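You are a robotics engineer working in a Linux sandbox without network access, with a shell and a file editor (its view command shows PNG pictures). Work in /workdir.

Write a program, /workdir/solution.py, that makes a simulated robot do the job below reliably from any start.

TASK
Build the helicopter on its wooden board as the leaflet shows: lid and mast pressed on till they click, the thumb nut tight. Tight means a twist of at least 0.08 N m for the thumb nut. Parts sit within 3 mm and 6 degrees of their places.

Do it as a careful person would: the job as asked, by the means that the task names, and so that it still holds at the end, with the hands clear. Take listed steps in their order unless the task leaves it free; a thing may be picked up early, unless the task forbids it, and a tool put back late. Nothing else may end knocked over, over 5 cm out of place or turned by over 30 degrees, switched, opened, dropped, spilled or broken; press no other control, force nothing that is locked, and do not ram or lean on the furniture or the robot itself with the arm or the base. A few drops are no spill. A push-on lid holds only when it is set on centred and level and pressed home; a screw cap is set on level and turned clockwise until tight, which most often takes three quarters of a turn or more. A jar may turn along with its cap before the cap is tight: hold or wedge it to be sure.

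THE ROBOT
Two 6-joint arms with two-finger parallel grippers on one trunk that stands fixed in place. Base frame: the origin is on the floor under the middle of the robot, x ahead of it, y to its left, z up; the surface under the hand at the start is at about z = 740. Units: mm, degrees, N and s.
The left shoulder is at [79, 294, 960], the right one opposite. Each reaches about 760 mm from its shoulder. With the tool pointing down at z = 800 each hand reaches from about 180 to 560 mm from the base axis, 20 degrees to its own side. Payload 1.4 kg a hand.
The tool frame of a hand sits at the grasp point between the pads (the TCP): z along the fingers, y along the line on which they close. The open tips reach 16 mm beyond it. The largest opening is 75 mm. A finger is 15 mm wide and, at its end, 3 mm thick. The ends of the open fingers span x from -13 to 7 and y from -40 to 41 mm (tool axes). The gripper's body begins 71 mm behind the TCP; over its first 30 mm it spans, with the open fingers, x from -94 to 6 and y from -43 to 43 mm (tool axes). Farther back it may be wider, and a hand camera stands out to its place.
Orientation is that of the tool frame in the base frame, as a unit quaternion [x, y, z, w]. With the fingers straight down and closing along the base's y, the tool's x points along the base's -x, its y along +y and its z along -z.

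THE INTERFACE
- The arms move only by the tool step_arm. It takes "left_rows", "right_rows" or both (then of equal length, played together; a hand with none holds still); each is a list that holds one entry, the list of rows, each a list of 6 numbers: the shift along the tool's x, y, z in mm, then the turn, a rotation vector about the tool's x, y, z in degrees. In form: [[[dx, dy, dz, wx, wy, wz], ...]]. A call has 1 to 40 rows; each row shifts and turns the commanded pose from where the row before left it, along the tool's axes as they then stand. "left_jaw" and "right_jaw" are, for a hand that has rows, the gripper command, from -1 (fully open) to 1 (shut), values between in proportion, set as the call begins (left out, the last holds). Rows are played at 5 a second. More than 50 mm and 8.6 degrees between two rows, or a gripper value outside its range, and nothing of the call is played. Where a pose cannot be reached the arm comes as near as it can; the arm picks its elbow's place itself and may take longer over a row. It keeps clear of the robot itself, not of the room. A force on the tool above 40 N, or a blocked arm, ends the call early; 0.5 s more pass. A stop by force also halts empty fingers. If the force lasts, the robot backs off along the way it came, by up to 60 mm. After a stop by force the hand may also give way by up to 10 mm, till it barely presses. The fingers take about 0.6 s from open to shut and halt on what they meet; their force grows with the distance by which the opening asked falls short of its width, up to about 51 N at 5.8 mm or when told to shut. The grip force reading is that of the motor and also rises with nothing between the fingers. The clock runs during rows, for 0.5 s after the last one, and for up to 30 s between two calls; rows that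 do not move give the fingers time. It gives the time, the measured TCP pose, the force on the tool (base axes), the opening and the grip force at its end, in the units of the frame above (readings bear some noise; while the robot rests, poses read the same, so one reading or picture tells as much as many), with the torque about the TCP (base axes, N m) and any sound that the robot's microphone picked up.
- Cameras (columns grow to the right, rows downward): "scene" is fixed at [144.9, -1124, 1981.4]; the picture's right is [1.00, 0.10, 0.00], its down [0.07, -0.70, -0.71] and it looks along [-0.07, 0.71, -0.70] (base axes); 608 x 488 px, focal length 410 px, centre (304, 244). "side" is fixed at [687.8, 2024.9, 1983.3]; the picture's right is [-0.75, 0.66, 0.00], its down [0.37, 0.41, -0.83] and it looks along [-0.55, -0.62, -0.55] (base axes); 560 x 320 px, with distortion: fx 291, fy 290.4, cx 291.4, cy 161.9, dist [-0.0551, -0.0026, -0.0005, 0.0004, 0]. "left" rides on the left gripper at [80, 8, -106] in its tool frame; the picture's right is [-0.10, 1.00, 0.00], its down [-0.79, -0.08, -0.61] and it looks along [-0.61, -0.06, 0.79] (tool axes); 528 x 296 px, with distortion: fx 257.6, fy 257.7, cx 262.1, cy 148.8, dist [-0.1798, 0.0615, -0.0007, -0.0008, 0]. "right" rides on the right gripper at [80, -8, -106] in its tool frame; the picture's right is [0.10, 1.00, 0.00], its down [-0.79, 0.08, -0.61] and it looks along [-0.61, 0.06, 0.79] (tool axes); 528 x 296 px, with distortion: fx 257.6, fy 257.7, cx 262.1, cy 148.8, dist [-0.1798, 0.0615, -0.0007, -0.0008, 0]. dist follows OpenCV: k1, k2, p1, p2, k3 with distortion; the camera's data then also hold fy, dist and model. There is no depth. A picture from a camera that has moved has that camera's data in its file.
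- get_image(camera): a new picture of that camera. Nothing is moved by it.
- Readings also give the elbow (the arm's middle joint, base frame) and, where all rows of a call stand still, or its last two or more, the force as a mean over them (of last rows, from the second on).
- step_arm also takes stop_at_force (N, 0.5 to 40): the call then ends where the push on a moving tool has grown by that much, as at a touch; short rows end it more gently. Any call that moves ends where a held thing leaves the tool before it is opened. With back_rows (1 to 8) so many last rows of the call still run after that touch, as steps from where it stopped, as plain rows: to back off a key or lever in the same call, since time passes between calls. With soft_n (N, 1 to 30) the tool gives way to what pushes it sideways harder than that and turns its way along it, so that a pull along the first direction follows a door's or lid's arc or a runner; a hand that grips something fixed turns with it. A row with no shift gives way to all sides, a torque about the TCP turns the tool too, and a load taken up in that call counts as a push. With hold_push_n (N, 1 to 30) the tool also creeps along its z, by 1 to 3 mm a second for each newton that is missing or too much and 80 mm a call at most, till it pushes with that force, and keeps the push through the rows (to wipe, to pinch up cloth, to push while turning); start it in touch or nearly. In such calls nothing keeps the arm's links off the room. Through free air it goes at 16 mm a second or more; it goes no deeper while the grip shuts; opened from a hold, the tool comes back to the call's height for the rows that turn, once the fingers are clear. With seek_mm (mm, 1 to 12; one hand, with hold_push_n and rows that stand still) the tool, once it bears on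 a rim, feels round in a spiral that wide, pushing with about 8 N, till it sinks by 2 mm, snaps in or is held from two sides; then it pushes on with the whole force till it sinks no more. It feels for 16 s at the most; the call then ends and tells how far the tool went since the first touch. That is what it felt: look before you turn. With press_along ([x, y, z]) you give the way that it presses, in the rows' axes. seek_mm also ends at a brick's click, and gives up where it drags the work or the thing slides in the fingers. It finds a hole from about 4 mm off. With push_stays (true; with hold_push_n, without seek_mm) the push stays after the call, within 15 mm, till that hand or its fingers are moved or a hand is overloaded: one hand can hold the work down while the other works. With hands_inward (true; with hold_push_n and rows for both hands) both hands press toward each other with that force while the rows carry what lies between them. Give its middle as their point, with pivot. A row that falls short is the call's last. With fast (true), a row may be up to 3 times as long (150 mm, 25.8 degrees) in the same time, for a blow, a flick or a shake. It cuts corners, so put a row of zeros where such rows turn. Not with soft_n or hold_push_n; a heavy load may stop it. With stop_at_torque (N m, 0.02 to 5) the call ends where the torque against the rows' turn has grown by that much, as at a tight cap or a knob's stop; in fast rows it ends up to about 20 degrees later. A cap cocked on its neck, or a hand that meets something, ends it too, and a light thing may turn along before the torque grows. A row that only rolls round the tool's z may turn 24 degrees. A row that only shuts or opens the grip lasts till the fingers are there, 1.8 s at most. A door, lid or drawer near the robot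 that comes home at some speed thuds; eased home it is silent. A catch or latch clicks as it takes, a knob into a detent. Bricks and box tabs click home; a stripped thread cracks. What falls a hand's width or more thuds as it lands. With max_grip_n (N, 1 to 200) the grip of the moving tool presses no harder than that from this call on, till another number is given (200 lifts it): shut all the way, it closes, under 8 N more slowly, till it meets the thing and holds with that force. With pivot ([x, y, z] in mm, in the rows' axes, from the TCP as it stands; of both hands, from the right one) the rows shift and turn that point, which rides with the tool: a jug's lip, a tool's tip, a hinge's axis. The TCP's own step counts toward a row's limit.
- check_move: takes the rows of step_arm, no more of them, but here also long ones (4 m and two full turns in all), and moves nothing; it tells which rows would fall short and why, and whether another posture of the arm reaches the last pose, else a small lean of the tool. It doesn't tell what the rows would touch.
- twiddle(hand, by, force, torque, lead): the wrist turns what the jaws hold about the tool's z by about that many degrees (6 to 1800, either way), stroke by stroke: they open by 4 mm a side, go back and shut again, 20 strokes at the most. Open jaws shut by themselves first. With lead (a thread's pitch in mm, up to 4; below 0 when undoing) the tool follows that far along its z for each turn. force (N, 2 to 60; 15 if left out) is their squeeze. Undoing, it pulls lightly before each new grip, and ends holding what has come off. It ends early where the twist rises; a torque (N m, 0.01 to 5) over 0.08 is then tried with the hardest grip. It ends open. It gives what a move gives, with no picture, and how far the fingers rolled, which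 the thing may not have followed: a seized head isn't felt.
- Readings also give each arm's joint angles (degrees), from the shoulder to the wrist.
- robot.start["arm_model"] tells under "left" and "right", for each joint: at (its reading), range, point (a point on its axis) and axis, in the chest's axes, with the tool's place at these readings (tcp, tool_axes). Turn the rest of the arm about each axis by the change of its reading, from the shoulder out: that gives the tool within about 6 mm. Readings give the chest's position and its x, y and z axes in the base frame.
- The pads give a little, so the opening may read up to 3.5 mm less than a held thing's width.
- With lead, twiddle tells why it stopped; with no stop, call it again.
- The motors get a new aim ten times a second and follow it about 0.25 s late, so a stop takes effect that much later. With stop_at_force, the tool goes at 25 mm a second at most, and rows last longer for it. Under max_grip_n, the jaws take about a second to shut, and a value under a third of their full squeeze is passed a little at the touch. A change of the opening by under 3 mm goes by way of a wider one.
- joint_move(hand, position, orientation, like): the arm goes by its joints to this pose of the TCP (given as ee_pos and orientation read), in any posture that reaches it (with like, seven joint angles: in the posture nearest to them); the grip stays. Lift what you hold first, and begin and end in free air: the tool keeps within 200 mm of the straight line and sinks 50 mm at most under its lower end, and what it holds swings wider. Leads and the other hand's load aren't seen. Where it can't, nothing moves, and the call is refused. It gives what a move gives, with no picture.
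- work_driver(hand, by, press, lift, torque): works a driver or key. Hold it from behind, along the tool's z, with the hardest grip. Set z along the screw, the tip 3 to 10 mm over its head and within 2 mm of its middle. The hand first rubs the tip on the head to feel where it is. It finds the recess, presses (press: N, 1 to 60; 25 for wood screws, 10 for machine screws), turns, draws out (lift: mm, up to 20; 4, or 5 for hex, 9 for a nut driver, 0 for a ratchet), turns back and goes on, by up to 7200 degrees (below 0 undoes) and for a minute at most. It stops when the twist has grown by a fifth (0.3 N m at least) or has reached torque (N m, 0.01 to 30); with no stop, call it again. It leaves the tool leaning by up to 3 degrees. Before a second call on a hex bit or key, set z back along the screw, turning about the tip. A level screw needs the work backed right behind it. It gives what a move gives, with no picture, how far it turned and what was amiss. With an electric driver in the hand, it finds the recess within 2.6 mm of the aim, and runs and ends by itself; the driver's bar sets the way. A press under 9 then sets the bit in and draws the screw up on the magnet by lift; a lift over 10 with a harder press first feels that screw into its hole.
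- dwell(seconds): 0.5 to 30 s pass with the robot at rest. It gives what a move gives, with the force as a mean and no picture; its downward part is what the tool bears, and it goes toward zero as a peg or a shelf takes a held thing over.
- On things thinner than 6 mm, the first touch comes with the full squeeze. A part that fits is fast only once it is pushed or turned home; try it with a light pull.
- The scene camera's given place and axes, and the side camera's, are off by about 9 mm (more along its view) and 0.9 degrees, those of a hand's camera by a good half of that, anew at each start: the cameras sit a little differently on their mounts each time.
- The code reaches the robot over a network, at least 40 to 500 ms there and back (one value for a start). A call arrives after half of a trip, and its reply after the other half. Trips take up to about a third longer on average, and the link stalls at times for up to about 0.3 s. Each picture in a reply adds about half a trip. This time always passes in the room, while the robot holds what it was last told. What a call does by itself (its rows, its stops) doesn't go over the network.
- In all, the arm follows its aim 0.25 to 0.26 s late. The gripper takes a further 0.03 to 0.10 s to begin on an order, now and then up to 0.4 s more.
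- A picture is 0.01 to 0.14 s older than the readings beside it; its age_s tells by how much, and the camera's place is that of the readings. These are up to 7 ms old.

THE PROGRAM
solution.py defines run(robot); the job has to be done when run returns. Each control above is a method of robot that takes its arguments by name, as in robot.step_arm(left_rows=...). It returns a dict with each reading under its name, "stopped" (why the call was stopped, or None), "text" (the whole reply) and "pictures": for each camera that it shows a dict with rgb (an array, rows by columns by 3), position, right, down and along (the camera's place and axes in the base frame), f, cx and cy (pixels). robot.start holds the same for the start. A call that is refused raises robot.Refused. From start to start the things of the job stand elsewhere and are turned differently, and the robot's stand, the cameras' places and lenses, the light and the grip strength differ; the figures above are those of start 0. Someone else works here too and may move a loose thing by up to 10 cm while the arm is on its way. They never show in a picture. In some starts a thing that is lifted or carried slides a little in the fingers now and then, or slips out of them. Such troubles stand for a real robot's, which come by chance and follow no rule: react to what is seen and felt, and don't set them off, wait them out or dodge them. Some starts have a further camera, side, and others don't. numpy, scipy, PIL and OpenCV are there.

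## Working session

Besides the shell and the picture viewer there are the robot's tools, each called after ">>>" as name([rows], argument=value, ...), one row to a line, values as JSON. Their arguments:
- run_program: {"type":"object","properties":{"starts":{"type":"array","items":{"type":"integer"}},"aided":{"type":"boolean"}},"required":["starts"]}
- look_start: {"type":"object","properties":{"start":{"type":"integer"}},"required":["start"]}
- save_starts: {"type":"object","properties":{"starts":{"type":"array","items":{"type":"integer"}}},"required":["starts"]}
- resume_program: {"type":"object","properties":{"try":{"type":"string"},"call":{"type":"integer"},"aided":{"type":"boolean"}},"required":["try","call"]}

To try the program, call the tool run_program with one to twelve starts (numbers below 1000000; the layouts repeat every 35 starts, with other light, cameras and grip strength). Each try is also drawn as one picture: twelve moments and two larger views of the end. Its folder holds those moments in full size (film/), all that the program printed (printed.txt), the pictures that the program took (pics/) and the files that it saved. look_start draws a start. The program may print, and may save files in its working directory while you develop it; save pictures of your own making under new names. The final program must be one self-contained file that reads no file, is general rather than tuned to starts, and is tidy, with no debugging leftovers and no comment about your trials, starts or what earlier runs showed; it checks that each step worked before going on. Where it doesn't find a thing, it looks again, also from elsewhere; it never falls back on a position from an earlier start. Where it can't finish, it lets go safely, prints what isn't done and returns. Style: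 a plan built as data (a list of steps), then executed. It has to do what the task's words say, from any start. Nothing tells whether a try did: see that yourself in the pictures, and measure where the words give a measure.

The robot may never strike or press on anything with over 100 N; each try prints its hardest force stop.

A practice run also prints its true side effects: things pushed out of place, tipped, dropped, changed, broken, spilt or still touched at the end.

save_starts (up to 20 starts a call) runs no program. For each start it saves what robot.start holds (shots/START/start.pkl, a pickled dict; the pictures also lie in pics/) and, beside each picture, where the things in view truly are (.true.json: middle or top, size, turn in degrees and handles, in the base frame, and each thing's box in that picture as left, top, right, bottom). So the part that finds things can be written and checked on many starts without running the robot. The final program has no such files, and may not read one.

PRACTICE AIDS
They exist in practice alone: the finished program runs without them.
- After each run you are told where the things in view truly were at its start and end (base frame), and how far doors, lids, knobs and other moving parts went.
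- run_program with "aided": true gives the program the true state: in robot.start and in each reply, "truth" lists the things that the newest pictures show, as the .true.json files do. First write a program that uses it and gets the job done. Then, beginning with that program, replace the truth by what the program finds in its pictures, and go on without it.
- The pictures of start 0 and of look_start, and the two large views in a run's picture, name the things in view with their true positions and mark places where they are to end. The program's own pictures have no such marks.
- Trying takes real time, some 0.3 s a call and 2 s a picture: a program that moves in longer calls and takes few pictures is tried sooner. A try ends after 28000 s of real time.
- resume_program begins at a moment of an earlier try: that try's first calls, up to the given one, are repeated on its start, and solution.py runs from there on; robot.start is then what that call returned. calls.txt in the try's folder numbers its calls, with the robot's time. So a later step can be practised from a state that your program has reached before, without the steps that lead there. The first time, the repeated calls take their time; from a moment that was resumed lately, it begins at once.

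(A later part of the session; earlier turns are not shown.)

```bash
cd /workdir && cat src/a_geom.py src/b_shape.py src/c_vision.py
```

```text
import collections
import contextlib
import copy
import functools
import itertools

import cv2
import numpy as np
from scipy.sparse.csgraph import dijkstra
from scipy.spatial import ConvexHull
from scipy.spatial.transform import Rotation

# ---------------------------------------------------------------- geometry

DOWN = np.diag([-1.0, 1.0, -1.0])
X, Y, UP = np.eye(3)
TABLE = 740.0


def turn(vec):
    """Rotation matrix of a rotation vector in degrees."""
    return cv2.Rodrigues(np.radians(np.asarray(vec, float)))[0]


def turn_of(R):
    """Rotation vector in degrees of a rotation matrix."""
    return np.degrees(Rotation.from_matrix(R[:3, :3]).as_rotvec())


def pose(p=(0, 0, 0), R=None):
    T = np.eye(4)
    T[:3, 3] = p
    if R is not None:
        T[:3, :3] = R
    return T


def flat(x, y, z, yaw=0.0):
    return pose((x, y, z), turn((0, 0, yaw)))


def inv(T):
    return pose(-T[:3, :3].T @ T[:3, 3], T[:3, :3].T)


def apply(T, P):
    return np.asarray(P, float) @ T[:3, :3].T + T[:3, 3]


def step_of(d):
    """Pose of a shift and a turn, six numbers in mm and degrees."""
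    return pose(d[:3], turn(d[3:]))


def gap(A, B):
    """The six numbers that lead from pose A to pose B, in A's axes."""
    D = inv(A) @ B
    return np.r_[D[:3, 3], turn_of(D)]


def carry(T):
    """Turns a small step of a frame into that of the frame which rides on it at T."""
    back = T[:3, :3].T
    return np.block([[back, back @ np.radians(np.cross(np.eye(3), T[:3, 3])).T], [np.zeros((3, 3)), back]])


def shifted(T, d):
    return pose(T[:3, 3] + d, T[:3, :3])


def raised(T, height):
    return shifted(T, height * UP)


def backed(T, distance):
    return shifted(T, -distance * T[:3, 2])


def blend(A, B, s):
    return pose(A[:3, 3] + s * (B[:3, 3] - A[:3, 3]), A[:3, :3] @ turn(s * gap(A, B)[3:]))


def yaw_of(T):
    return np.degrees(np.arctan2(T[1, 0] - T[0, 1], T[0, 0] + T[1, 1]))


def wrap(angle, period=360.0):
    return (angle + period / 2) % period - period / 2


def unit(v):
    v = np.asarray(v, float)
    return v / np.maximum(np.linalg.norm(v, axis=-1, keepdims=True), 1e-12)


def norm(v):
    return float(np.linalg.norm(v))


# ---------------------------------------------------------------- shapes


def rect(w, d, z, x=0.0, y=0.0):
    return np.array([(x + a * w / 2, y + b * d / 2, z) for a, b in ((1, 1), (-1, 1), (-1, -1), (1, -1))])


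def ring(r, z, x=0.0, y=0.0, n=24):
    a = np.arange(n) * 2 * np.pi / n
    r = r * (1 + 3.3 / n ** 2)
    return np.c_[x + r * np.cos(a), y + r * np.sin(a), np.full(n, float(z))]


def box(w, d, z0, z1, x=0.0, y=0.0):
    return np.vstack([rect(w, d, z0, x, y), rect(w, d, z1, x, y)])


def drum(r, z0, z1, x=0.0, y=0.0, n=24):
    return np.vstack([ring(r, z0, x, y, n), ring(r, z1, x, y, n)])


def rod(r, a, b, n=16):
    a, b = np.array(a, float), np.array(b, float)
    z = unit(b - a)
    x = unit(np.cross((0.0, 1.0, 0.0), z))
    return apply(pose(a, np.c_[x, np.cross(z, x), z]), drum(r, 0, norm(b - a), n=n))


def ball(r, middle):
    return middle + 1.06 * r * unit([d for d in itertools.product((-1, 0, 1), repeat=3) if any(d)])


def sliced(line, spacing):
    """Evenly spread points along the line between two points."""
    a, b = line
    count = max(1, round(norm(b - a) / spacing))
    return a + np.outer((np.arange(count) + 0.5) / count, b - a)


class Solid:
    """A convex piece: its planes, and its edges with the two faces that meet there."""

    def __init__(self, points):
        points = np.array(points, float)
        hull = ConvexHull(points)
        self.points = points[hull.vertices]
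        self.planes = hull.equations[np.unique(hull.equations.round(4) + 0.0, axis=0, return_index=True)[1]]
        self.low, self.high = points.min(0), points.max(0)
        self.middle = (self.low + self.high) / 2
        self.radius = np.linalg.norm(self.points - self.middle, axis=1).max()
        normals, self.edges = hull.equations[:, :3], []
        for i, (corners, others) in enumerate(zip(hull.simplices, hull.neighbors)):
            for k, j in enumerate(others):
                if j > i and normals[i] @ normals[j] < 0.9999:
                    self.edges.append((points[np.delete(corners, k)], normals[i], normals[j]))

    def distance(self, P, reach):
        """About how far the nearest of the points lies from this piece; below zero inside."""
        outside = np.maximum(self.low - P, P - self.high).max(1)
        near = outside < reach
        if not near.any():
            return reach
        return np.maximum((P[near] @ self.planes[:, :3].T + self.planes[:, 3]).max(1), outside[near]).min()

    def hides(self, eye, P, grow):
        """Which of the points lie behind this piece, as seen from the eye."""
        D = P - eye
        near = passes(eye, D, self.middle, self.radius + 2 * max(grow, 0))
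        if near.any():
            rate = D[near] @ self.planes[:, :3].T
            rate[np.abs(rate) < 1e-9] = 1e-9
            t = (grow - self.planes[:, 3] - self.planes[:, :3] @ eye) / rate
            near[near] = np.where(rate < 0, t, 0).max(1, initial=0) < np.where(rate > 0, t, 1).min(1, initial=1)
        return near


def passes(eye, D, middle, radius):
    """Which of the lines of sight pass through a ball."""
    along = np.clip(D @ (middle - eye) / (D * D).sum(1), 0, 1)
    return np.linalg.norm(eye + along[:, None] * D - middle, axis=1) < radius


class Shape:
    """Convex pieces whose edges show in pictures, plain ones whose edges don't, further outlines, and drawn lines."""

    def __init__(self, solids, plain=(), outlines=(), drawn=(), spacing=1.5, skin=3.0):
        self.solids = [Solid(s) for s in solids]
        edges = [(*e, 0) for s in self.solids for e in s.edges]
        self.solids += [Solid(s) for s in plain]
        for thin, lines in enumerate((outlines, drawn)):
            for line, facing in lines:
                pieces = zip(line, np.roll(line, -1, 0)) if len(line) > 2 else [line]
                edges += [(piece, facing, facing, thin) for piece in pieces]
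        rows = [np.zeros((0, 14))]
        for (a, b), m, n, thin in edges:
            P = sliced((a, b), spacing)
            rows.append(np.c_[P, np.tile(np.r_[unit(b - a), m, n, norm(b - a) / len(P), thin], (len(P), 1))])
        rows = np.vstack(rows)
        self.P, self.tangent, self.face_a, self.face_b = (rows[:, k:k + 3] for k in (0, 3, 6, 9))
        self.length, self.thin = rows[:, 12], rows[:, 13] > 0
        bend = (self.face_a * self.face_b).sum(1)
        self.sharp = (bend < 0.85) | (bend > 0.9999)
        self.corners = np.vstack([s.points for s in self.solids])
        P = np.vstack([self.corners] + [sliced(e[0], skin) for s in self.solids for e in s.edges])
        self.skin = P[np.unique(P // skin, axis=0, return_index=True)[1]]
        self.low, self.high = P.min(0), P.max(0)
        self.middle = (self.low + self.high) / 2
        self.radius = np.linalg.norm(P - self.middle, axis=1).max()

    def distance(self, P, reach):
        P = P[np.maximum(self.low - P, P - self.high).max(1) < reach]
        return min(reach, *(s.distance(P, reach) for s in self.solids)) if len(P) else reach

    def hides(self, eye, P, grow):
        out = np.zeros(len(P), bool)
        if passes(eye, P - eye, self.middle, self.radius + 5).any():
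            for solid in self.solids:
                out |= solid.hides(eye, P, grow)
        return out


def balls(bodies):
    """The middles and radii of balls round bodies."""
    middles = np.einsum("nij,nj->ni", np.array([T for _, T in bodies])[:, :3], [(*shape.middle, 1) for shape, _ in bodies])
    return middles, np.array([shape.radius for shape, _ in bodies])


def clearance(bodies, others, reach=20.0):
    """The least distance, up to the reach, between two lists of (shape, pose)."""
    if not (bodies and others):
        return reach
    (m, r), (n, s) = balls(bodies), balls(others)
    for i, j in np.argwhere(np.linalg.norm(m[:, None] - n, axis=2) < r[:, None] + s + reach):
        (a, A), (b, B) = bodies[i], others[j]
        D = inv(B) @ A
        P = apply(D, a.skin)
        if max((P.min(0) - b.high).max(), (b.low - P.max(0)).max()) < reach:
            reach = max(min(b.distance(P, reach), a.distance(apply(inv(D), b.skin), reach)), -1)
            if reach < 0:
                break
    return reach


# ---------------------------------------------------------------- vision


class View:
    """A picture with its camera's lens and pose."""

    def __init__(self, picture, T):
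        self.T = T
        self.rgb = np.asarray(picture["rgb"], np.float32)
        self.size = np.array(self.rgb.shape[1::-1])
        self.f = np.array([picture["f"], picture.get("fy", picture["f"])])
        self.centre = np.array([picture["cx"], picture["cy"]]) - 0.5
        self.dist = np.array(picture.get("dist", np.zeros(5)), float)
        smooth = cv2.GaussianBlur(np.sqrt(self.rgb + 12) * 22, (0, 0), 0.6)
        self.slope = [cv2.Sobel(smooth, cv2.CV_32F, *d, scale=1 / 8) for d in ((1, 0), (0, 1))]
        self.grain = max(0.5, float(np.percentile(np.linalg.norm(self.slope[0], axis=2), 30)))
        self.maps = {}

    def pixels(self, C):
        """Pixels of points in the camera's frame."""
        x, y = np.moveaxis(C[..., :2] / np.maximum(C[..., 2:], 1e-3), -1, 0)
        k1, k2, p1, p2, k3 = self.dist
        r = x * x + y * y
        s = np.minimum(r, 2.2)
        k = 1 + s * (k1 + s * (k2 + s * k3))
        u = x * k + 2 * p1 * x * y + p2 * (s + 2 * x * x)
        v = y * k + 2 * p2 * x * y + p1 * (s + 2 * y * y)
        return np.where((r < 4)[..., None], np.stack([u, v], -1) * self.f + self.centre, -1e4)

    def project(self, P):
        return self.pixels(apply(inv(self.T), P))

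    def inside(self, uv, margin=2.0):
        return ((uv > margin) & (uv < self.size - 1 - margin)).all(-1)

    def rays(self, uv):
        K = np.array([[self.f[0], 0, self.centre[0]], [0, self.f[1], self.centre[1]], [0, 0, 1]])
        stop = (cv2.TERM_CRITERIA_COUNT, 20, 0)
        xy = cv2.undistortPointsIter(np.reshape(uv, (-1, 1, 2)).astype(float), K, self.dist, None, None, stop)[:, 0]
        return unit(np.c_[xy, np.ones(len(xy))]) @ self.T[:3, :3].T

    def on_plane(self, uv, z):
        D = self.rays(uv)
        return self.T[:3, 3] + D * ((z - self.T[2, 3]) / np.minimum(D[:, 2], -1e-3))[:, None]

    def hidden(self, P, screens):
        """Which of the points lie behind any of the screens, each a shape, its pose and a margin round it."""
        out = np.zeros(len(P), bool)
        for shape, T, grow in screens:
            back = inv(T)
            out |= shape.hides(apply(back, self.T[:3, 3]), apply(back, P), grow)
        return out

    def edge_map(self, reach):
        """For eight directions, how clearly an edge runs within that many pixels of each pixel."""
        if reach not in self.maps:
            if reach == 0:
                layers = []
                for a in np.arange(8) * np.pi / 8:
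                    across = np.linalg.norm(self.slope[0] * np.cos(a) + self.slope[1] * np.sin(a), axis=2)
                    along = np.linalg.norm(self.slope[1] * np.cos(a) - self.slope[0] * np.sin(a), axis=2)
                    kernel = cv2.warpAffine(np.pad(np.ones((5, 1), np.float32), ((1, 1), (3, 3))),
                                            cv2.getRotationMatrix2D((3, 3), -np.degrees(a), 1), (7, 7))
                    m = np.maximum(cv2.filter2D(across - along, -1, kernel / kernel.sum()) - 0.5 * self.grain, 0)
                    peak = m / np.maximum(cv2.dilate(m, np.ones((3, 3))), 1e-3)
                    layers.append(m / (m + 3 * self.grain) * peak ** 2)
            else:
                disc = cv2.getStructuringElement(cv2.MORPH_ELLIPSE, (2 * reach + 1,) * 2)
                layers = [cv2.GaussianBlur(cv2.dilate(m, disc), (0, 0), 0.6 * reach) for m in self.edge_map(0)]
            self.maps[reach] = np.array(layers, np.float32)
        return self.maps[reach]


class Edges:
    """The points on a shape's edges that a view shows, and how they move with the shape."""

    def __init__(self, view, shape, T, screens=(), most=400, margin=2.0):
        to_camera = inv(view.T) @ T
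        sight = unit(inv(to_camera)[:3, 3] - shape.P)
        a, b = (shape.face_a * sight).sum(1), (shape.face_b * sight).sum(1)
        index = np.flatnonzero((a * b < 0) | (shape.sharp & (np.maximum(a, b) > 0.05)))
        index = index[view.inside(view.pixels(apply(to_camera, shape.P[index])), margin)]
        C = apply(to_camera, shape.P[index])
        run = (view.pixels(C + 0.1 * shape.tangent[index] @ to_camera[:3, :3].T) - view.pixels(C)) / 0.1
        covered = np.cumsum(np.linalg.norm(run, axis=1) * shape.length[index])
        keep = np.diff(covered // max(1.5, covered.max(initial=0) / most), prepend=-1) > 0
        keep[keep] = ~view.hidden(apply(T, shape.P[index[keep]]), [(shape, T, -0.15), *screens])
        self.view, self.P, self.thin = view, shape.P[index[keep]], shape.thin[index[keep]]
        self.normal = unit(run[keep])[:, ::-1] * (1, -1)
        self.put(T)

    def put(self, T):
        """Works out the pixels for a pose of the shape, and their change with a step in its own axes."""
        to_camera = inv(self.view.T) @ T
        C = apply(to_camera, self.P)
        self.uv = self.view.pixels(C)
        moved = np.stack([self.view.pixels(C + 0.01 * e) - self.uv for e in to_camera[:3, :3].T], -1) / 0.01
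        self.slope = np.concatenate([moved, np.radians(np.cross(self.P[:, None], moved))], -1)

    def scores(self, uv, reach):
        """Mean edge strength at the points, for a stack of places that they may have."""
        layer = np.round(np.arctan2(self.normal[:, 1], self.normal[:, 0]) * 8 / np.pi).astype(int) % 8
        u, v = np.moveaxis(np.clip(uv + 0.5, 0, self.view.size - 1).astype(np.int32), -1, 0)
        return self.view.edge_map(reach)[layer, v, u].mean(-1)

    def measure(self, reach):
        """Finds the three clearest edges across each point; keeps where they lie and how clear they are."""
        s = np.arange(-reach - 1.5, reach + 1.6, 0.5)
        tangent = self.normal[:, ::-1] * (1, -1)
        at = (self.uv[:, None, None] + s[None, :, None, None] * self.normal[:, None, None]
              + np.array([-1.2, 0, 1.2])[None, None, :, None] * tangent[:, None, None]).astype(np.float32)
        at = at.reshape(len(self.P), -1, 2)
        gx, gy = (cv2.remap(g, at, None, cv2.INTER_CUBIC).reshape(len(self.P), len(s), 3, 3).mean(2) for g in self.view.slope)
        nx, ny = self.normal[:, 0, None, None], self.normal[:, 1, None, None]
        across = gx * nx + gy * ny
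        groove = np.maximum(across[:, 4:] - across[:, :-4], 0).sum(2) * 0.4
        m = np.where(self.thin[:, None], groove, np.linalg.norm(across[:, 2:-2], axis=2))
        along, s = np.linalg.norm(gy * nx - gx * ny, axis=2)[:, 2:-2], s[2:-2]
        left, mid, right = m[:, :-2], m[:, 1:-1], m[:, 2:]
        clear = np.maximum(mid - along[:, 1:-1] - 0.7 * self.view.grain, 0) * ((mid > left) & (mid >= right))
        offset = s[1:-1] + 0.25 * (right - left) / np.maximum(2 * mid - left - right, 1e-6)
        best = np.argsort(-clear / (1 + (s[1:-1] / reach) ** 2), axis=1)[:, :3]
        clear = np.take_along_axis(clear, best, 1)
        self.clear = clear / (clear + 3 * self.view.grain)
        self.found = (self.uv * self.normal).sum(1)[:, None] + np.clip(np.take_along_axis(offset, best, 1), -reach, reach)

    def residuals(self, width):
        r = self.found - (self.uv * self.normal).sum(1)[:, None]
        w = self.clear / (1 + (r / width) ** 2) ** 2
        pick = np.arange(len(r)), w.argmax(1)
        return r[pick], w[pick]


def search(view, shape, T, doubt, screens=()):
    """The pose within the doubt (a covariance) at which the shape's edges fit the picture best."""
    edges = Edges(view, shape, T, screens, most=160, margin=-5)
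    if len(edges.P) < 6:
        return T
    values, vectors = np.linalg.eigh(doubt)
    root = vectors * np.sqrt(np.maximum(values, 0))
    J = edges.slope @ root
    across = np.einsum("ni,nij->nj", edges.normal, J)
    pixels = across.T @ across / len(J)
    volume = np.sqrt(np.linalg.det(np.eye(6) + pixels / 1.5))
    if volume < 1.5:
        return T
    rng = np.random.default_rng(0)
    Z = np.vstack([np.zeros(6), 1.3 * rng.normal(size=(int(np.clip(40 * volume, 300, 12000)), 6))])
    for reach, keep in ((3, 60), (2, 30), (1, 12), (1, 4), (0, 1))[2 if volume < 12 else 0:]:
        uv = edges.uv.astype(np.float32) + (Z @ J.reshape(-1, 6).T).astype(np.float32).reshape(len(Z), -1, 2)
        Z = Z[np.argsort(0.004 * (Z * Z).sum(1) - edges.scores(uv, reach))[:keep]]
        if keep > 1:
            scatter = np.linalg.cholesky(np.linalg.inv(4 * np.eye(6) + pixels / (0.55 * reach) ** 2))
            Z = np.vstack([Z, np.repeat(Z, 720 // keep, 0) + rng.normal(size=(720 // keep * keep, 6)) @ scatter.T])
    return T @ step_of(root @ Z[0])


class Fit:
    """Where a picture puts a shape, how well it matches there, and what that tells about the expected pose."""

    def __init__(self, view, shape, expected, doubt, screens=(), start=None):
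        self.T = search(view, shape, expected, doubt, screens) if start is None else start
        self.expected = inv(view.T) @ expected
        self.info, self.pull, self.match, self.seen = np.zeros((6, 6)), np.zeros(6), 0.0, 0
        for reach in (2.5, 2.0, 1.5):
            edges = Edges(view, shape, self.T, screens)
            if len(edges.P) < 6:
                return
            edges.measure(reach)
            for width in np.linspace(0.7 * reach, 0.45 * reach, 3):
                r, w = edges.residuals(width)
                w = 3.0 * w * min(1, 14 / max(w.sum(), 1))
                J = np.einsum("ni,nij->nj", edges.normal, edges.slope)
                self.info = J.T @ (J * w[:, None])
                self.pull = J.T @ (w * r) + self.info @ gap(expected, self.T)
                step = doubt @ np.linalg.solve(np.eye(6) + self.info @ doubt, self.pull)
                self.T = expected @ step_of(step)
                edges.put(self.T)
        self.match, self.seen = edges.residuals(1.0)[1].mean(), len(edges.P)
        self.surprise = step @ np.linalg.solve(doubt + 1e-6 * np.eye(6), step)
        # An outline may be drawn a little wide or narrow, so its size tells little about its distance.
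        sight = np.r_[edges.P.mean(0) - (inv(self.T) @ view.T)[:3, 3], 0, 0, 0]
        along = self.info @ sight
        share = along / (sight @ along + edges.uv.var(0).sum())
        self.info, self.pull = self.info - np.outer(share, along), self.pull - share * (sight @ self.pull)
```

```bash
cd /workdir && cat src/d_parts.py src/e_kin.py
```

```text
# ---------------------------------------------------------------- the gripper

# Slices of a finger: tool z, x of its far edge, y of its inner and of its outer face. Its near face is at x = 5.5.
FINGER = [(16.4, -5.2, 0.0, 2.5), (2.5, -20.8, 0.5, 5.1), (-9.8, -30.8, 1.05, 7.4), (-27.5, -45.0, 1.7, 14.9),
          (-39.5, -55.0, 2.1, 20.0), (-51.5, -80.0, 2.4, 24.7), (-58.0, -86.0, 3.1, 24.7)]
PAD = np.array([0.0, 0.0, 10.0])
WIDEST = 75.0
PICK_SLACK, RELEASE_SLACK = 14.0, 7.0  # how much wider than a thing the jaws open
HOUSING = Shape([], [box(110, 96, -90, -64, -44), drum(36, -170, -90, -44, n=10), box(50, 50, -135, -85, -80),
                     apply(pose((86, 0, -114), turn((0, -38, 0))), box(28, 52, -14, 14)), rod(9, (-14, 0, -131), (80, 0, -116), n=6)], skin=9.0)


@functools.lru_cache(None)
def jaws(opening):
    solids, lines = [box(92, opening + 50, -72, -58, -40.5)], []
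    for side in (1, -1):
        slices = [np.array([(x, side * (y + opening / 2), z) for x, y in ((5.5, inner), (5.5, outer), (far, outer), (far, inner))])
                  for z, far, inner, outer in FINGER]
        solids += [np.vstack(slices[:3]), np.vstack(slices[2:5]), np.vstack(slices[4:])]
        for a, b in zip(slices[:5], slices[1:]):
            lines += [(np.array([a[1], b[1]]), X), (np.array([a[3], b[3]]), -side * Y)]
        lines += [(slices[0][:2], X), (slices[0][[0, 3]], -side * Y)]
    return Shape([], solids, lines[:], spacing=0.8, skin=4.0)


def gripper(T, opening):
    return [(jaws(round(opening)), T), (HOUSING, T)]


# ---------------------------------------------------------------- the kit

BOARD_TOP, CRADLE_FLOOR = 20.0, 42.0
PEG_RADIUS = 22.7


def board_shape():
    t, top, outer, pocket = BOARD_TOP, 49.4, (56.7, 66.6), (46.0, 56.3)
    lines = [(rect(*size, z), UP) for size, z in ((pocket, top), (outer, top), (outer, t), (pocket, CRADLE_FLOOR))]
    lines += [(np.array(line), UP) for line in zip(rect(*outer, t), rect(*outer, top))]
    circles = [(ring(12, t, x, y), UP) for x, y, _ in rect(158.5, 158.5, 0)]
    return Shape([box(220, 220, 4, t)], walls(outer, pocket, t, top) + [box(*outer, t, CRADLE_FLOOR)], lines, circles, skin=6.0)


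def walls(outer, inner, z0, z1):
    (a, b), (c, d) = outer, inner
    return ([box((a - c) / 2, b, z0, z1, s * (a + c) / 4) for s in (1, -1)]
            + [box(a, (b - d) / 2, z0, z1, 0, s * (b + d) / 4) for s in (1, -1)])


def fuselage_shape(shoulder=38.0, top=43.5, a=50.0, b=40.0, c=44.8, d=34.5, t=2.4, divider=43.0):
    lines = [(rect(a, b, top), UP), (rect(c, d, top), UP), (rect(a, b, shoulder), UP)]
    lines += [(np.array([(x, -d / 2, divider), (x, d / 2, divider)]), UP) for x in (t / 2, -t / 2)]
    return Shape([box(56, 46, 0, shoulder)], walls((a, b), (c, d), shoulder, top) + [box(t, d, shoulder, divider)], lines)


def lid_shape(top=21.7, side=6.7, radius=PEG_RADIUS, peg=34.5, middle_side=7.9, middle=33.4):
    pegs = [apply(flat(0, 0, 0, 45 + 90 * k), box(side, side, top, peg, radius)) for k in range(4)]
    return Shape([box(56, 46, 0.6, top), box(middle_side, middle_side, top, middle)] + pegs)


def leg_shape(side=14.0, hole=7.2, neck_w=8.0, neck_x=13.0, z0=87.2, z1=95.7, r=2.7, knee_x=24.8, knee_z=91.3,
              ankle_x=88.5, ankle_z=5.0, foot_x=89.0, foot_r=7.8, foot_z=3.5):
    knee = (knee_x, 0, knee_z)
    return Shape([box(side, side, 82, 98), box(neck_x - side / 2, neck_w, z0, z1, (neck_x + side / 2) / 2),
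                  drum(foot_r, 0, foot_z, foot_x, n=16), rod(r, (neck_x, 0, knee_z), knee), rod(r, knee, (ankle_x, 0, ankle_z))],
                 [], [(rect(hole, hole, 98), UP), (rect(hole, hole, 82), -UP)])


def holder_shape(base=13.3):
    return Shape([box(30, 160, base, 82, -3.4), box(68.5, 160, 0, base, -4.2)],
                 [box(6.5, 6.5, 82, 94, 0, y) for y in HOLDER_PEGS], skin=5.0)


def mast_shapes(side=20.2, z0=16.0, z1=18.3, boss=13.5, z2=31.7, r=3.95, top=123.7):
    """The mast, and its foot alone."""
    socket, disc = box(side, side, 0, z0), drum(29, z0, z1, n=32)
    return Shape([socket, disc, drum(boss, z1, z2), drum(r, z2, top, n=12)]), Shape([socket], [disc], spacing=0.7)


def ring_shape(r, height, hole):
    return Shape([drum(r, 0.3, height - 0.4)], [], [(ring(hole, height - 0.4), UP), (ring(hole, 0.3), -UP)])


def panel_shape(t=3.2, r=12.0, hole=4.35, cells=83.2):
    return Shape([box(90, 90, 0, t), drum(r, t, 16)], [], [(ring(hole, 16), UP), (rect(cells, cells, t), UP)])


def rotor_shape(pitch, r=12.2, hole=4.1, z=8.0, w0=3.0, x1=23.0, w1=4.5, x2=41.0, w2=16.5, x3=75.0, w3=14.5, w4=5.5):
    chords = [np.array([(x, w, z + pitch * w), (x, -w, z - pitch * w)]) for x, w in ((r, w0), (x1, w1), (x2, w2), (x3, w3), (150, w4))]
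    blades, lines = [], [(ring(hole, 16), UP), (ring(hole, 0), -UP)]
    for half in (chords, [c * (-1, -1, 1) for c in chords]):
        for a, b in zip(half, half[1:]):
            blades.append(np.vstack([a, b, a - 0.2 * UP, b - 0.2 * UP]))
            lines += [(np.array(line), side * UP) for line in zip(a, b) for side in (1, -1)]
        lines += [(chord, side * UP) for chord in half[3:] for side in (1, -1)]
    return Shape([drum(r, 0, 16)], blades, lines)


def sites(point, width, headings, cost=0.0, axis=UP):
    """Places for the pads: their middle, the line on which they close, the width there, a cost, and the axis if it is round there."""
    across = unit(np.cross(Y, axis))
    return [(np.array(point, float), turn(h * axis) @ across, width, cost, axis * (len(headings) > 1)) for h in headings]


def dots(xs, ys, z):
    return np.array([(x, y, z) for x in xs for y in ys], float)


class Kind:
    """A sort of part: its shape, its colours, the turn after which it looks the same (0: round), and its grasps.
    The points of its first colour lie in a ring. Grasps for carrying are not firm enough for fitting."""

    def __init__(self, shape, marks, period, grips=(), carrying=(), lying=(), socket=0.0, lookalikes=(), showing=0.5, shows_turn=True):
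        self.shape, self.marks, self.period, self.socket = shape, marks, period, socket
        self.stands, self.rests = not lying, [pose(-(shape.corners @ R[2]).min() * UP, R) for R in lying or [np.eye(3)]]
        self.lookalikes, self.showing, self.shows_turn = lookalikes, showing, shows_turn and period > 0
        top = np.flatnonzero(shape.sharp & (np.maximum(shape.face_a[:, 2], shape.face_b[:, 2]) > 0.4))
        top = top[~shape.hides(1e4 * UP, shape.P[top], -0.15) | (len(marks) == 0)]
        self.probes = np.random.default_rng(0).permutation(top)[:48]  # edge points that show from above
        rows = []
        for number, (point, closing, width, cost, axis) in enumerate([*grips, *carrying]):
            first = unit(np.cross(closing, np.cross(closing, UP + 1e-3 * X)))
            for side, angle in itertools.product((1, -1), np.arange(0, 360, 4)):
                z = turn(angle * closing) @ first
                R = np.c_[np.cross(side * closing, z), side * closing, z]
                rows.append((pose(point - R @ PAD, R), width, cost, axis @ R, number < len(grips)))
        if rows:
            self.grasps, self.width, self.cost, self.spindle, self.firm = map(np.array, zip(*rows))

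    @functools.lru_cache(None)
    def grasp_room(self, g):
        """No cost if nothing but the pads touches the part in a grasp, else an endless one."""
        body, grasp, width = [(self.shape, np.eye(4))], self.grasps[g], self.width[g]
        clear = (clearance(gripper(grasp, width + 4), body, 2) > 1
                 and all(clearance(gripper(backed(grasp, d), width + PICK_SLACK), body, 4) > 3 for d in (0, 12, 28)))
        return 0.0 if clear else np.inf

    def twins(self, T):
        """The poses in which the part looks as it does at T."""
        return [T @ flat(0, 0, 0, yaw) for yaw in range(0, 360, self.period or 15)]


def rod_sites():
    knee, down = np.array([24.8, 0, 91.3]), unit((63.7, 0, -86.3))
    around = range(0, 180, 15)
    return sum((sites(knee + s * down, 5.4, around, 1.5 + s / 40, down) for s in (12, 30, 55, 80)), [])


AROUND = range(0, 180, 12)
HOLDER_PEGS = (-57.75, -19.25, 19.25, 57.75)
MAST, MAST_FOOT = mast_shapes()
SHEET_UP = unit((130, 0, 267))
ROTOR_SITES = sites((0, 0, 10.5), 24, range(54, 127, 12)) + sites((0, 0, 19), 24, range(-48, 49, 12), 2.0)
KINDS = {
    "board": Kind(board_shape(), [("wood", ring(70, 20, n=8)), ("wood", rect(190, 190, 20))], 180,
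                  lookalikes=[flat(0, 0, 0, 90)], showing=0.7),
    "holder": Kind(holder_shape(), [("wood", ring(12, 35, n=8)), ("wood", dots((-12, 4), (-70, -38, 0, 38, 70), 45))], 360),
    "leaflet": Kind(Shape([], [np.vstack([rect(190, 440, 0, 85), rect(30, 440, 280, 135)])], skin=20.0), [], 360),
    "fuselage": Kind(fuselage_shape(), [("dim", ring(11, 42, n=8)), ("pale", ring(46, 0, n=8))], 180,
                     sites((0, 0, 22), 46, [90]) + sites((0, 0, 22), 56, [0], 0.4)),
    "cell": Kind(Shape([box(19, 32, 0, 50)]), [("green", ring(5, 48, n=4)), ("green", box(13, 26, 4, 47))], 180,
                 sites((0, 0, 41), 32, [90]) + sites((0, 0, 41), 19, [0]), sites((0, 10, 45), 19, [0], 3) + sites((0, -10, 45), 19, [0], 3)),
    "lid": Kind(lid_shape(), [("light", ring(14, 22, n=8)), ("pale", ring(46, 0, n=8))], 180,
                sites((0, 0, 12), 46, [90]) + sites((0, 0, 12), 56, [0], 0.4)),
    "leg": Kind(leg_shape(), [], 360, sites((0, 0, 92.5), 14, [90]), rod_sites(),
                lying=[turn((roll, 0, 0)) @ turn((0, -45, 0)) for roll in range(-90, 91, 45)], socket=82.0),
    "mast": Kind(MAST, [("dark", ring(22, 18, n=8)), ("pale", ring(45, 0, n=8))], 90, sites((0, 0, 78), 8, AROUND), shows_turn=False),
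    **{f"{colour} rotor": Kind(rotor_shape(pitch), [(colour, ring(8, 15, n=6)), (colour, dots((-135, -90, 90, 135), [0], 8)),
                                                    ("dark", dots((-55, 55), [0], 8))], 180, ROTOR_SITES)
       for colour, pitch in (("red", 0.2), ("blue", -0.2))},
    "spacer": Kind(ring_shape(10, 16, 4.2), [("yellow", ring(7, 15, n=6))], 0, sites((0, 0, 10.5), 20, AROUND)),
    "panel": Kind(panel_shape(), [("orange", ring(30, 3, n=8)), ("dark", ring(6, 15, n=4))], 90, sites((0, 0, 15), 24, AROUND)),
    "nut": Kind(ring_shape(13.7, 14, 4.3), [("light", ring(9, 14, n=6)), ("dim", dots([0], [0], 13)), ("pale", ring(24, 0, n=8))], 0,
                sites((0, 0, 10.5), 28, AROUND), sites((0, 0, 14), 28, AROUND, 1.5)),
}


@functools.lru_cache(None)
def rack(pegs):
    """The holder as it looks with legs on its pegs at these y."""
    holder, leg = KINDS["holder"], KINDS["leg"]
    solids = [s.points for s in holder.shape.solids[:2]] + [s.points + y * Y for y in pegs for s in leg.shape.solids]
    ends = [("dark", np.vstack([dots([0], pegs, 90), dots([89], pegs, 2)]))] if pegs else []
    return Kind(Shape(solids, skin=20.0), holder.marks + ends, 360)


# ---------------------------------------------------------------- kinematics

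JOINTS = [0, 1, 3, 4, 5, 6]
SQUARE = np.array([0.0, 0.0, 90.0, 90.0, 90.0, 0.0])
STIFFNESS = np.array([400.0, 360.0, 500.0, 17.0, 17.0, 17.0])  # N m per radian
BEAM = Shape([], [box(266, 900, 792, 858, 32)])
TRUNK = Shape([], [BEAM.corners, drum(45, 850, 1500, n=8), *(drum(58, 850, 1000, 60, y, n=10) for y in (300, -300))], skin=12.0)


class Chain:
    """An arm's joints as the readings tell them."""

    def __init__(self, start, hand):
        model = start["arm_model"][hand]
        chest = pose(start["chest position"], np.array(start["chest axes"]).T)
        self.zero = np.array(model["at"])[JOINTS]
        self.low, self.high = np.array(model["range"])[JOINTS].T
        self.low[2] = 14.0  # the arm is straight here
        self.point = apply(chest, np.array(model["point"])[JOINTS])
        self.axis = unit(np.array(model["axis"])[JOINTS] @ chest[:3, :3].T)
        self.tool = chest @ pose(model["tcp"], Rotation.from_matrix(np.array(model["tool_axes"]).T).as_matrix())
        self.tool, (self.point, self.axis) = self.forward(SQUARE), self.joints(SQUARE)
        self.zero = SQUARE
        self.wrist = np.r_[self.point[5, :2], self.point[4, 2]]
        self.wrist_in_tool = apply(inv(self.tool), self.wrist)
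        shoulder, elbow, pitch, yaw = self.point[1:5]
        self.links = [Shape([], [np.vstack([ball(*b) for b in balls])], skin=25.0) for balls in (
            ((42, shoulder), (42, elbow)),
            ((42, elbow), (38, elbow + (60, 0, 45)), (52, pitch)),
            ((52, pitch), (47, yaw + 10 * X), (42, self.wrist - 8 * UP)))]

    def moves(self, q):
        """How each link has moved from where it is at the zero angles."""
        out = [np.eye(4)]
        for point, axis, angle in zip(self.point, self.axis, q - self.zero):
            R = turn(axis * angle)
            out.append(out[-1] @ pose(point - R @ point, R))
        return np.array(out[1:])

    def forward(self, q):
        return self.moves(q)[-1] @ self.tool

    def joints(self, q):
        M = self.moves(q)
        return np.einsum("nij,nj->ni", M[:, :3, :3], self.point) + M[:, :3, 3], np.einsum("nij,nj->ni", M[:, :3, :3], self.axis)

    def jacobian(self, q):
        """The tool's step, in its own axes, for a degree of each joint."""
        T, (points, axes) = self.forward(q), self.joints(q)
        return np.c_[np.radians(np.cross(axes, T[:3, 3] - points)) @ T[:3, :3], axes @ T[:3, :3]].T

    def torques(self, q, point, force):
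        """What a force at a point does to each joint, in N m."""
        points, axes = self.joints(q)
        return (np.cross(point - points, force) * axes).sum(1) / 1000

    def weight(self, q):
        """The torque of the arm's own weight on each joint."""
        P, A = self.joints(q)
        places = np.array([P[0], (P[1] + P[2]) / 2, (P[2] + P[3]) / 2, P[4], P[5], apply(self.forward(q), (-43, 0, -90))])
        masses = np.triu(np.ones((6, 6))) * (0, 1.2, 1.0, 0.4, 0.4, 0.7)
        return (np.cross(masses @ places - masses.sum(1)[:, None] * P, -9.81 * UP) * A).sum(1) / 1000

    def inverse(self, T):
        """Joint angles, elbow up, for a tool pose or a stack of them; not a number where the arm is too short."""
        P, A = self.point, self.axis
        x, y, z = np.moveaxis(T[..., :3, :3] @ self.wrist_in_tool + T[..., :3, 3] - P[0], -1, 0)
        swing = np.arctan2(y, x)
        R = T[..., :3, :3] @ self.tool[:3, :3].T
        cos, sin = np.cos(swing)[..., None], np.sin(swing)[..., None]
        out, across = cos * R[..., 0, :] + sin * R[..., 1, :], cos * R[..., 1, :] - sin * R[..., 0, :]
        side, roll = np.arcsin(np.clip(-across[..., 2], -1, 1)), np.arctan2(across[..., 0], across[..., 1])
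        pitch = np.arctan2(out[..., 2], R[..., 2, 2])
        upper, fore, hand = (v[2] + 1j * v[0] for v in (P[2] - P[1], P[3] - P[2], self.wrist - P[3]))
        span = z + P[0, 2] - P[1, 2] + 1j * (np.hypot(x, y) + P[0, 0] - P[1, 0]) - hand * np.exp(1j * pitch)
        a, b, c = abs(upper), abs(fore), np.abs(span)
        with np.errstate(invalid="ignore"):
            shoulder = np.angle(span / upper) - np.arccos((a * a + c * c - b * b) / (2 * a * c))
            elbow = np.arccos((c * c - a * a - b * b) / (2 * a * b)) - np.angle(fore / upper)
        turns = [swing * A[0, 2], shoulder, elbow, pitch - shoulder - elbow, side * A[4, 0], roll * A[5, 2]]
        return SQUARE + wrap(np.degrees(np.stack(turns, -1)))

    def margin(self, q):
        """Degrees left to the nearest end of a joint's travel, or to where the arm's posture would flip."""
        low, high = np.maximum(self.low, (-100, -50, 0, -180, 15, -180)), np.minimum(self.high, (100, 180, 180, 180, 165, 180))
        return np.nan_to_num(np.minimum(q - low, high - q).min(-1), nan=-90)
```

```bash
cd /workdir && cat src/f_world.py src/g_arm.py
```

```text
# ---------------------------------------------------------------- estimation

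STATES = 200


class Room:
    """The root of all frames. It keeps the covariance of their errors, as a Kalman filter does."""
    T = np.eye(4)

    def __init__(self):
        self.room, self.frames, self.P = self, [], np.zeros((STATES, STATES))

    def slope(self):
        return np.zeros((6, STATES))

    def enrol(self, frame, count):
        first = sum(len(f.slots) for f in self.frames)
        self.frames.append(frame)
        return np.arange(first, first + count)

    def mix(self, slots, rows, noise=0.0):
        """Makes the errors in the slots a linear mix of all errors, and adds fresh noise to them."""
        self.P[slots] = rows @ self.P
        self.P[:, slots] = self.P @ rows.T
        self.P[np.ix_(slots, slots)] += noise


class Frame:
    """An estimated pose that rides on another."""

    def __init__(self, parent, local, sigma):
        self.room = parent.room
        self.slots = self.room.enrol(self, len(sigma))
        self.put(parent, local, sigma)

    @property
    def T(self):
        return self.parent.T @ self.local

    def put(self, parent, local, sigma):
        self.parent, self.local = parent, local
        self.room.mix(self.slots, np.zeros((len(sigma), STATES)), np.diag(np.square(sigma)))

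    def own_slope(self):
        return np.eye(6)

    def slope(self):
        """The frame's step, in its own axes, for each of the errors."""
        H = carry(self.local) @ self.parent.slope()
        H[:, self.slots] += self.own_slope()
        return H

    def correct(self, step):
        self.local = self.local @ step_of(step)

    def seen_from(self, other):
        T = inv(other.T) @ self.T
        return T, self.slope() - carry(T) @ other.slope()

    def doubt(self, other):
        H = self.seen_from(other)[1]
        return H @ self.room.P @ H.T

    def ride(self, parent):
        """Stays where it is, and from now on moves with the new parent."""
        self.local, H = self.seen_from(parent)
        self.parent = parent
        self.room.mix(self.slots, H)

    def rename(self, twin):
        """Takes for its frame another one in which it looks the same."""
        self.room.mix(self.slots, carry(twin) @ np.eye(STATES)[self.slots])
        self.local = self.local @ twin

    def loosen(self, sigma, about=np.eye(4)):
        """Allows that it has moved a little, in the axes of a pose within its own frame."""
        C = carry(inv(about)) * sigma
        self.room.P[np.ix_(self.slots, self.slots)] += C @ C.T

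    def unroll(self, degrees, point, axis):
        """Allows that it has turned a little about an axis within its own frame."""
        step = degrees * np.r_[np.radians(np.cross(point, axis)), axis]
        self.room.P[np.ix_(self.slots, self.slots)] += np.outer(step, step)

    def observe(self, other, T, info, pull=0.0):
        """Takes in what is known, in information form, of its step from the pose T within the other frame."""
        P, done = self.room.P, np.zeros(STATES)
        for _ in range(2):
            now, H = self.seen_from(other)
            gain = P @ H.T @ np.linalg.inv(np.eye(6) + info @ H @ P @ H.T)
            step = gain @ (pull + info @ (H @ done - gap(T, now))) - done
            for frame in self.room.frames:
                frame.correct(step[frame.slots])
            done += step
        P = P - gain @ info @ H @ P
        self.room.P = (P + P.T) / 2

    def pin(self, other, T, sigma, about=np.eye(4)):
        """Takes in that it lies at T within the other frame, so closely in the axes of a pose within its own."""
        C = carry(about) / np.array(sigma)[:, None]
        self.observe(other, T, C.T @ C)


class Tool(Frame):
    """Where a tool truly is. The readings miss the joints' zeros, their sag, and play that changes as the arm moves."""
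    ZEROS, SAG = (1, 1, 1, 3, 3, 3), (0.3, 0.3, 2, 2)
    PLAY = np.array([0.15, 0.08, 0.08, 0.15, 0.2, 0.2, 0.4, 0.4, 0.4, 0.1, 0.1, 0.1])

    def __init__(self, room, chain, q):
        self.chain, self.q, self.errors = chain, q, np.zeros(22)
        self.foot = pose(chain.point[0])
        base = Frame(room, self.foot, (8, 8, 6, 0.6, 0.6, 0.1))
        super().__init__(base, self.model(q), np.r_[self.ZEROS, self.SAG, self.PLAY])

    def bend(self, q):
        """By how much the joints differ from their readings."""
        return self.errors[:6] + np.r_[0, self.errors[6:10], 0] * self.chain.weight(q) + self.errors[10:16]

    def model(self, q):
        return inv(self.foot) @ self.chain.forward(q + self.bend(q)) @ step_of(self.errors[16:])

    def own_slope(self):
        J = self.chain.jacobian(self.q + self.bend(self.q))
        return np.c_[J, (J * self.chain.weight(self.q))[:, 1:5], J, np.eye(6)]

    def correct(self, step):
        self.errors += step
        self.local = self.model(self.q)

    def read(self, q, jolt=0.0):
        change = np.abs(q - self.q)
        keep = np.full(12, np.exp(-change.max() / 15 - jolt))
        keep[0] *= np.exp(-change[0] / 0.7)
        slots = self.slots[10:]
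        self.room.mix(slots, keep[:, None] * np.eye(STATES)[slots], np.diag((1 - keep ** 2) * self.PLAY ** 2))
        self.errors[10:] *= keep
        self.q, self.local = q, self.model(q)

    def at(self, q):
        return self.parent.T @ self.model(q)

    def roughly_for(self, T):
        """About the joint readings that put the tool at a pose, or at each of a stack of poses."""
        return self.chain.inverse(self.foot @ inv(self.parent.T) @ T @ inv(step_of(self.errors[16:]))) - self.errors[:6]

    def readings_for(self, T):
        true = self.roughly_for(T) + self.errors[:6]
        return true if np.isnan(true).any() else true - self.bend(true - self.bend(true))


class Thing(Frame):
    def __init__(self, room, name):
        super().__init__(room, np.eye(4), np.zeros(6))
        self.name, self.kind, self.shape = name, KINDS[name], KINDS[name].shape
        self.known = self.built = False
        self.guided = False  # whether it is in its guide, but not yet home
        self.oriented, self.relays, self.fittings = True, 0, 0
        self.match = 0.0  # the best that it has matched a picture since it was last missed
        self.lift = 25.0 if self.kind.stands else 35.0  # how far it is lifted straight up

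    def lies_at(self, T, mm, degrees):
        """It rests on the table, about there."""
        self.put(self.room, T, (mm, mm, 0.15, 0.1, 0.1, degrees if self.kind.period else 0))
        self.known, self.guided = True, False

    def take_in(self, camera, fit):
        keep = np.r_[np.ones(5), self.kind.shows_turn]
        self.observe(camera, fit.expected, fit.info * np.outer(keep, keep), fit.pull * keep)
        self.match = max(self.match, fit.match)


# ---------------------------------------------------------------- arms


class Trouble(Exception):
    """Something did not go as planned."""


def reading(reply, hand):
    return pose(reply[hand + "_ee_pos"], Rotation.from_quat(reply[hand + "_orientation"]).as_matrix())


def camera_pose(picture):
    return pose(picture["position"], Rotation.from_matrix(np.c_[picture["right"], picture["down"], picture["along"]]).as_matrix())


class Arm:
    """An arm with its gripper and camera. It aims at true poses, by way of the joint readings that they take."""

    def __init__(self, robot, room, hand, sounds):
        start = robot.start
        self.robot, self.hand, self.chain, self.sounds = robot, hand, Chain(start, hand), sounds
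        self.command, self.lead = reading(start, hand), np.zeros(6)  # the lead is what the command needs over the reading
        self.in_step = True  # whether the robot's own commanded pose is known to be this one
        self.tool = Tool(room, self.chain, self.chain.inverse(self.command))
        self.mount = inv(self.command) @ camera_pose(start["pictures"][hand])
        self.camera = Frame(self.tool, self.mount, (3.5, 3.5, 6, 0.5, 0.5, 0.5))
        self.view = View(start["pictures"][hand], self.camera.T)
        self.opening, self.load, self.hold = start[hand + "_gripper_width"], None, None
        self.force = np.array(start[hand + "_ft_force"])
        self.failures = []
        self.outward = np.sign(self.chain.point[0, 1])
        self.home = pose((285, 450 * self.outward, 1005), turn((0, 0, 35 * self.outward)) @ turn((0, -12, 0)) @ DOWN)

    @property
    def q(self):
        return self.tool.q

    def read(self, T):
        q = self.chain.inverse(T)
        if not np.isnan(q).any():
            self.tool.read(q)

    def call(self, control, **arguments):
        """Calls one of the robot's controls, and counts the catches that are heard to snap in or pop open."""
        try:
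            reply = getattr(self.robot, control)(**arguments)
        except self.robot.Refused as refusal:
            self.command, self.in_step = self.chain.forward(self.q), False
            raise Trouble(f"a call was refused: {refusal}") from refusal
        self.sounds.update({sound: str(reply.get("heard")).count(sound) for sound in ("snap", "pop")})
        return reply

    def picture(self):
        picture = self.call("get_image", camera=self.hand)["pictures"][self.hand]
        self.read(camera_pose(picture) @ inv(self.mount))
        self.view = View(picture, self.camera.T)
        return self.view

    def play(self, path, opening=None, rest=1, learn=0.6, **options):
        """Commands joint readings, one for each row. In free air it learns from where the arm comes to rest."""
        if not (self.chain.margin(np.reshape(path, (-1, 6))) > -3).all():
            raise Trouble(f"the {self.hand} arm cannot reach")
        if opening is not None:
            options[self.hand + "_jaw"] = float(np.clip(1 - 2 * opening / WIDEST, -1, 1))
        rows = []
        for q in path:
            start, self.command = self.command, self.chain.forward(q) @ step_of(self.lead)
            count = int((np.linalg.norm(gap(start, self.command).reshape(2, 3), axis=1) / (49, 8.4)).max()) + 1
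            poses = [blend(start, self.command, k / count) for k in range(count + 1)]
            rows += [gap(A, B).tolist() for A, B in zip(poses, poses[1:])]
        rows += [[0.0] * 6] * rest
        for first in range(0, len(rows), 40):
            reply = self.call("step_arm", **{self.hand + "_rows": [rows[first:first + 40]]}, **options)
            now = reading(reply, self.hand)
            self.read(now)
            self.opening, self.force = reply[self.hand + "_gripper_width"], np.array(reply[self.hand + "_ft_force"])
            short = next((value for key, value in reply.items() if "out of reach" in key), None)
            if short or reply["stopped"] or "seek_mm" in options:
                self.command, self.lead, self.in_step = now, np.zeros(6), False
                if short or not options.keys() & {"seek_mm", "stop_at_torque"}:
                    raise Trouble(f"the {self.hand} arm was stopped: {short or reply['stopped']}")
                return reply["stopped"]
        lag = gap(now, self.command)
        if learn and not self.in_step:
            self.command, self.in_step = now, norm(self.force) < 8
        elif learn and (norm(lag[:3]) > 12 or norm(lag[3:]) > 4):
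            self.in_step = False
            raise Trouble(f"the {self.hand} arm is held back by {norm(lag[:3]):.0f} mm")
        else:
            self.lead += learn * (lag - self.lead)

    def steer(self, stops, pace=1.0, **options):
        """Goes by way of joint readings, easing into and out of each."""
        path = []
        for here, there in zip([self.q, *stops], stops):
            if not self.chain.margin(there) > -3:
                raise Trouble(f"the {self.hand} arm cannot reach")
            line = [self.chain.forward(here + s * (there - here)) for s in np.linspace(0, 1, 7)]
            steps = np.array([gap(A, B) for A, B in zip(line, line[1:])]).reshape(6, 2, 3)
            count = int(np.ceil(max((6 * np.linalg.norm(steps, axis=2) / (42, 7.5)).max(), np.abs(there - here).max() / 8) / pace))
            speeds = np.r_[0.3, 0.7, np.ones(count - 2), 0.7, 0.3] if count > 1 else np.ones(1)
            path += [here + s * (there - here) for s in np.cumsum(speeds) / speeds.sum()]
        self.lead *= 0.3
        self.play(path, **options)

    def glide(self, T, stride=8.0, **options):
        """Moves the tool in a straight line, by so many millimetres for each row."""
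        start, miss = self.tool.T, gap(self.tool.T, T)
        count = int(max(norm(miss[:3]), 3 * norm(miss[3:])) / stride) + 1
        self.play([self.tool.readings_for(blend(start, T, (k + 1) / count)) for k in range(count)], **options)

    def settle(self, T, within=1.2):
        """Glides to a pose, and nudges the tool if its pads come to rest too far off. It eases off what it comes down on."""
        free, lead = self.force[2], self.lead.copy()
        for _ in range(3):
            if norm(apply(self.tool.T, PAD) - apply(T, PAD)) > within or norm(gap(self.tool.T, T)[3:]) > 1.5:
                self.glide(T)
                if self.force[2] - free > 8:
                    self.lead = lead
                    return self.glide(raised(T, self.tool.T[2, 3] - T[2, 3] + 1), learn=0)

    def wiggle(self, start, rise, sway=2.2):
        """Moves up or down from a pose while swaying to all sides, so that a part on a peg or rod does not bind."""
        lean = start[:3, 2] * (1, 1, 0)
        forth = unit(lean + 0.01 * X)
        sways = [s * sway * way for way in (forth, np.cross(UP, forth)) for s in (1, 0, -1, 0)]
        count = 4 * int(np.ceil(max(abs(rise) / 6, 2)))
        shifts = [rise * (k + 1) / count * UP + np.sign(rise) * 2 * lean + sways[k % 8] for k in range(count)]
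        self.play([self.tool.readings_for(shifted(start, d)) for d in shifts], learn=0)

    def bear_down(self, force, *poses):
        """Commands the joints so far past each of the poses that the pads push straight down there with a force."""
        torques = self.chain.torques(self.q, apply(self.tool.T, PAD), -force * UP)
        self.play([self.tool.readings_for(T) + np.degrees(torques / STIFFNESS) for T in poses], learn=0)

    def seek(self, width):
        """Feels round with the load, which stands on a rim, and pushes it lightly into the hole."""
        self.play([], rest=2, hold_push_n=3, seek_mm=width, press_along=(-self.tool.T[2, :3]).tolist())

    def jaws(self, opening, force=200):
        self.play([], opening, rest=4, learn=0, max_grip_n=force)

    def links(self, q):
        shift = self.tool.parent.T @ inv(self.tool.foot)
        return list(zip(self.chain.links, shift @ self.chain.moves(q + self.tool.errors[:6])[1:4]))

    def bodies(self):
        """All that moves with the arm, as it stands."""
        return gripper(self.tool.T, self.opening) + self.links(self.q) + ([(self.load.shape, self.load.T)] if self.load else [])

    def strain(self, T):
        """A cost for each of a stack of tool poses, which grows toward the ends of the joints' travel."""
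        margin = self.chain.margin(self.tool.roughly_for(T))
        return np.where(margin > 5, (np.maximum(24 - margin, 0) / 12) ** 2, np.inf)

    @contextlib.contextmanager
    def trying(self, T):
        """Notes a tool pose as one to shun if what is done there fails."""
        try:
            yield
        except Trouble:
            self.failures.append(T)
            raise

    def shunning(self, T):
        """A cost for each of a stack of tool poses, which is high near those that have failed."""
        return sum(4 * np.exp(-(((T - failed)[:, :3] * (3, 3, 3, 0.025)) ** 2).sum((1, 2))) for failed in self.failures)

    def room_at(self, T, opening, obstacles, load=(), reach=20.0):
        """How much room the arm has, up to the reach, with its tool at a pose. The load is in the tool's frame."""
        q = self.tool.roughly_for(T)
        if not self.chain.margin(q) > -2:
            return -1.0
        hand, links = gripper(T, opening) + [(shape, T @ local) for shape, local in load], self.links(q)
        reach = min(reach, *(apply(P, shape.corners)[:, 2].min() - TABLE for shape, P in hand + links[2:]))
        trunk = [(TRUNK, self.tool.parent.T @ inv(self.tool.foot))]
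        for bodies, others in ((hand + links, obstacles), (hand + links[2:], trunk), (hand, links[:1])):
            reach = clearance(bodies, others, reach) if reach > 0 else -1.0
        return reach
```

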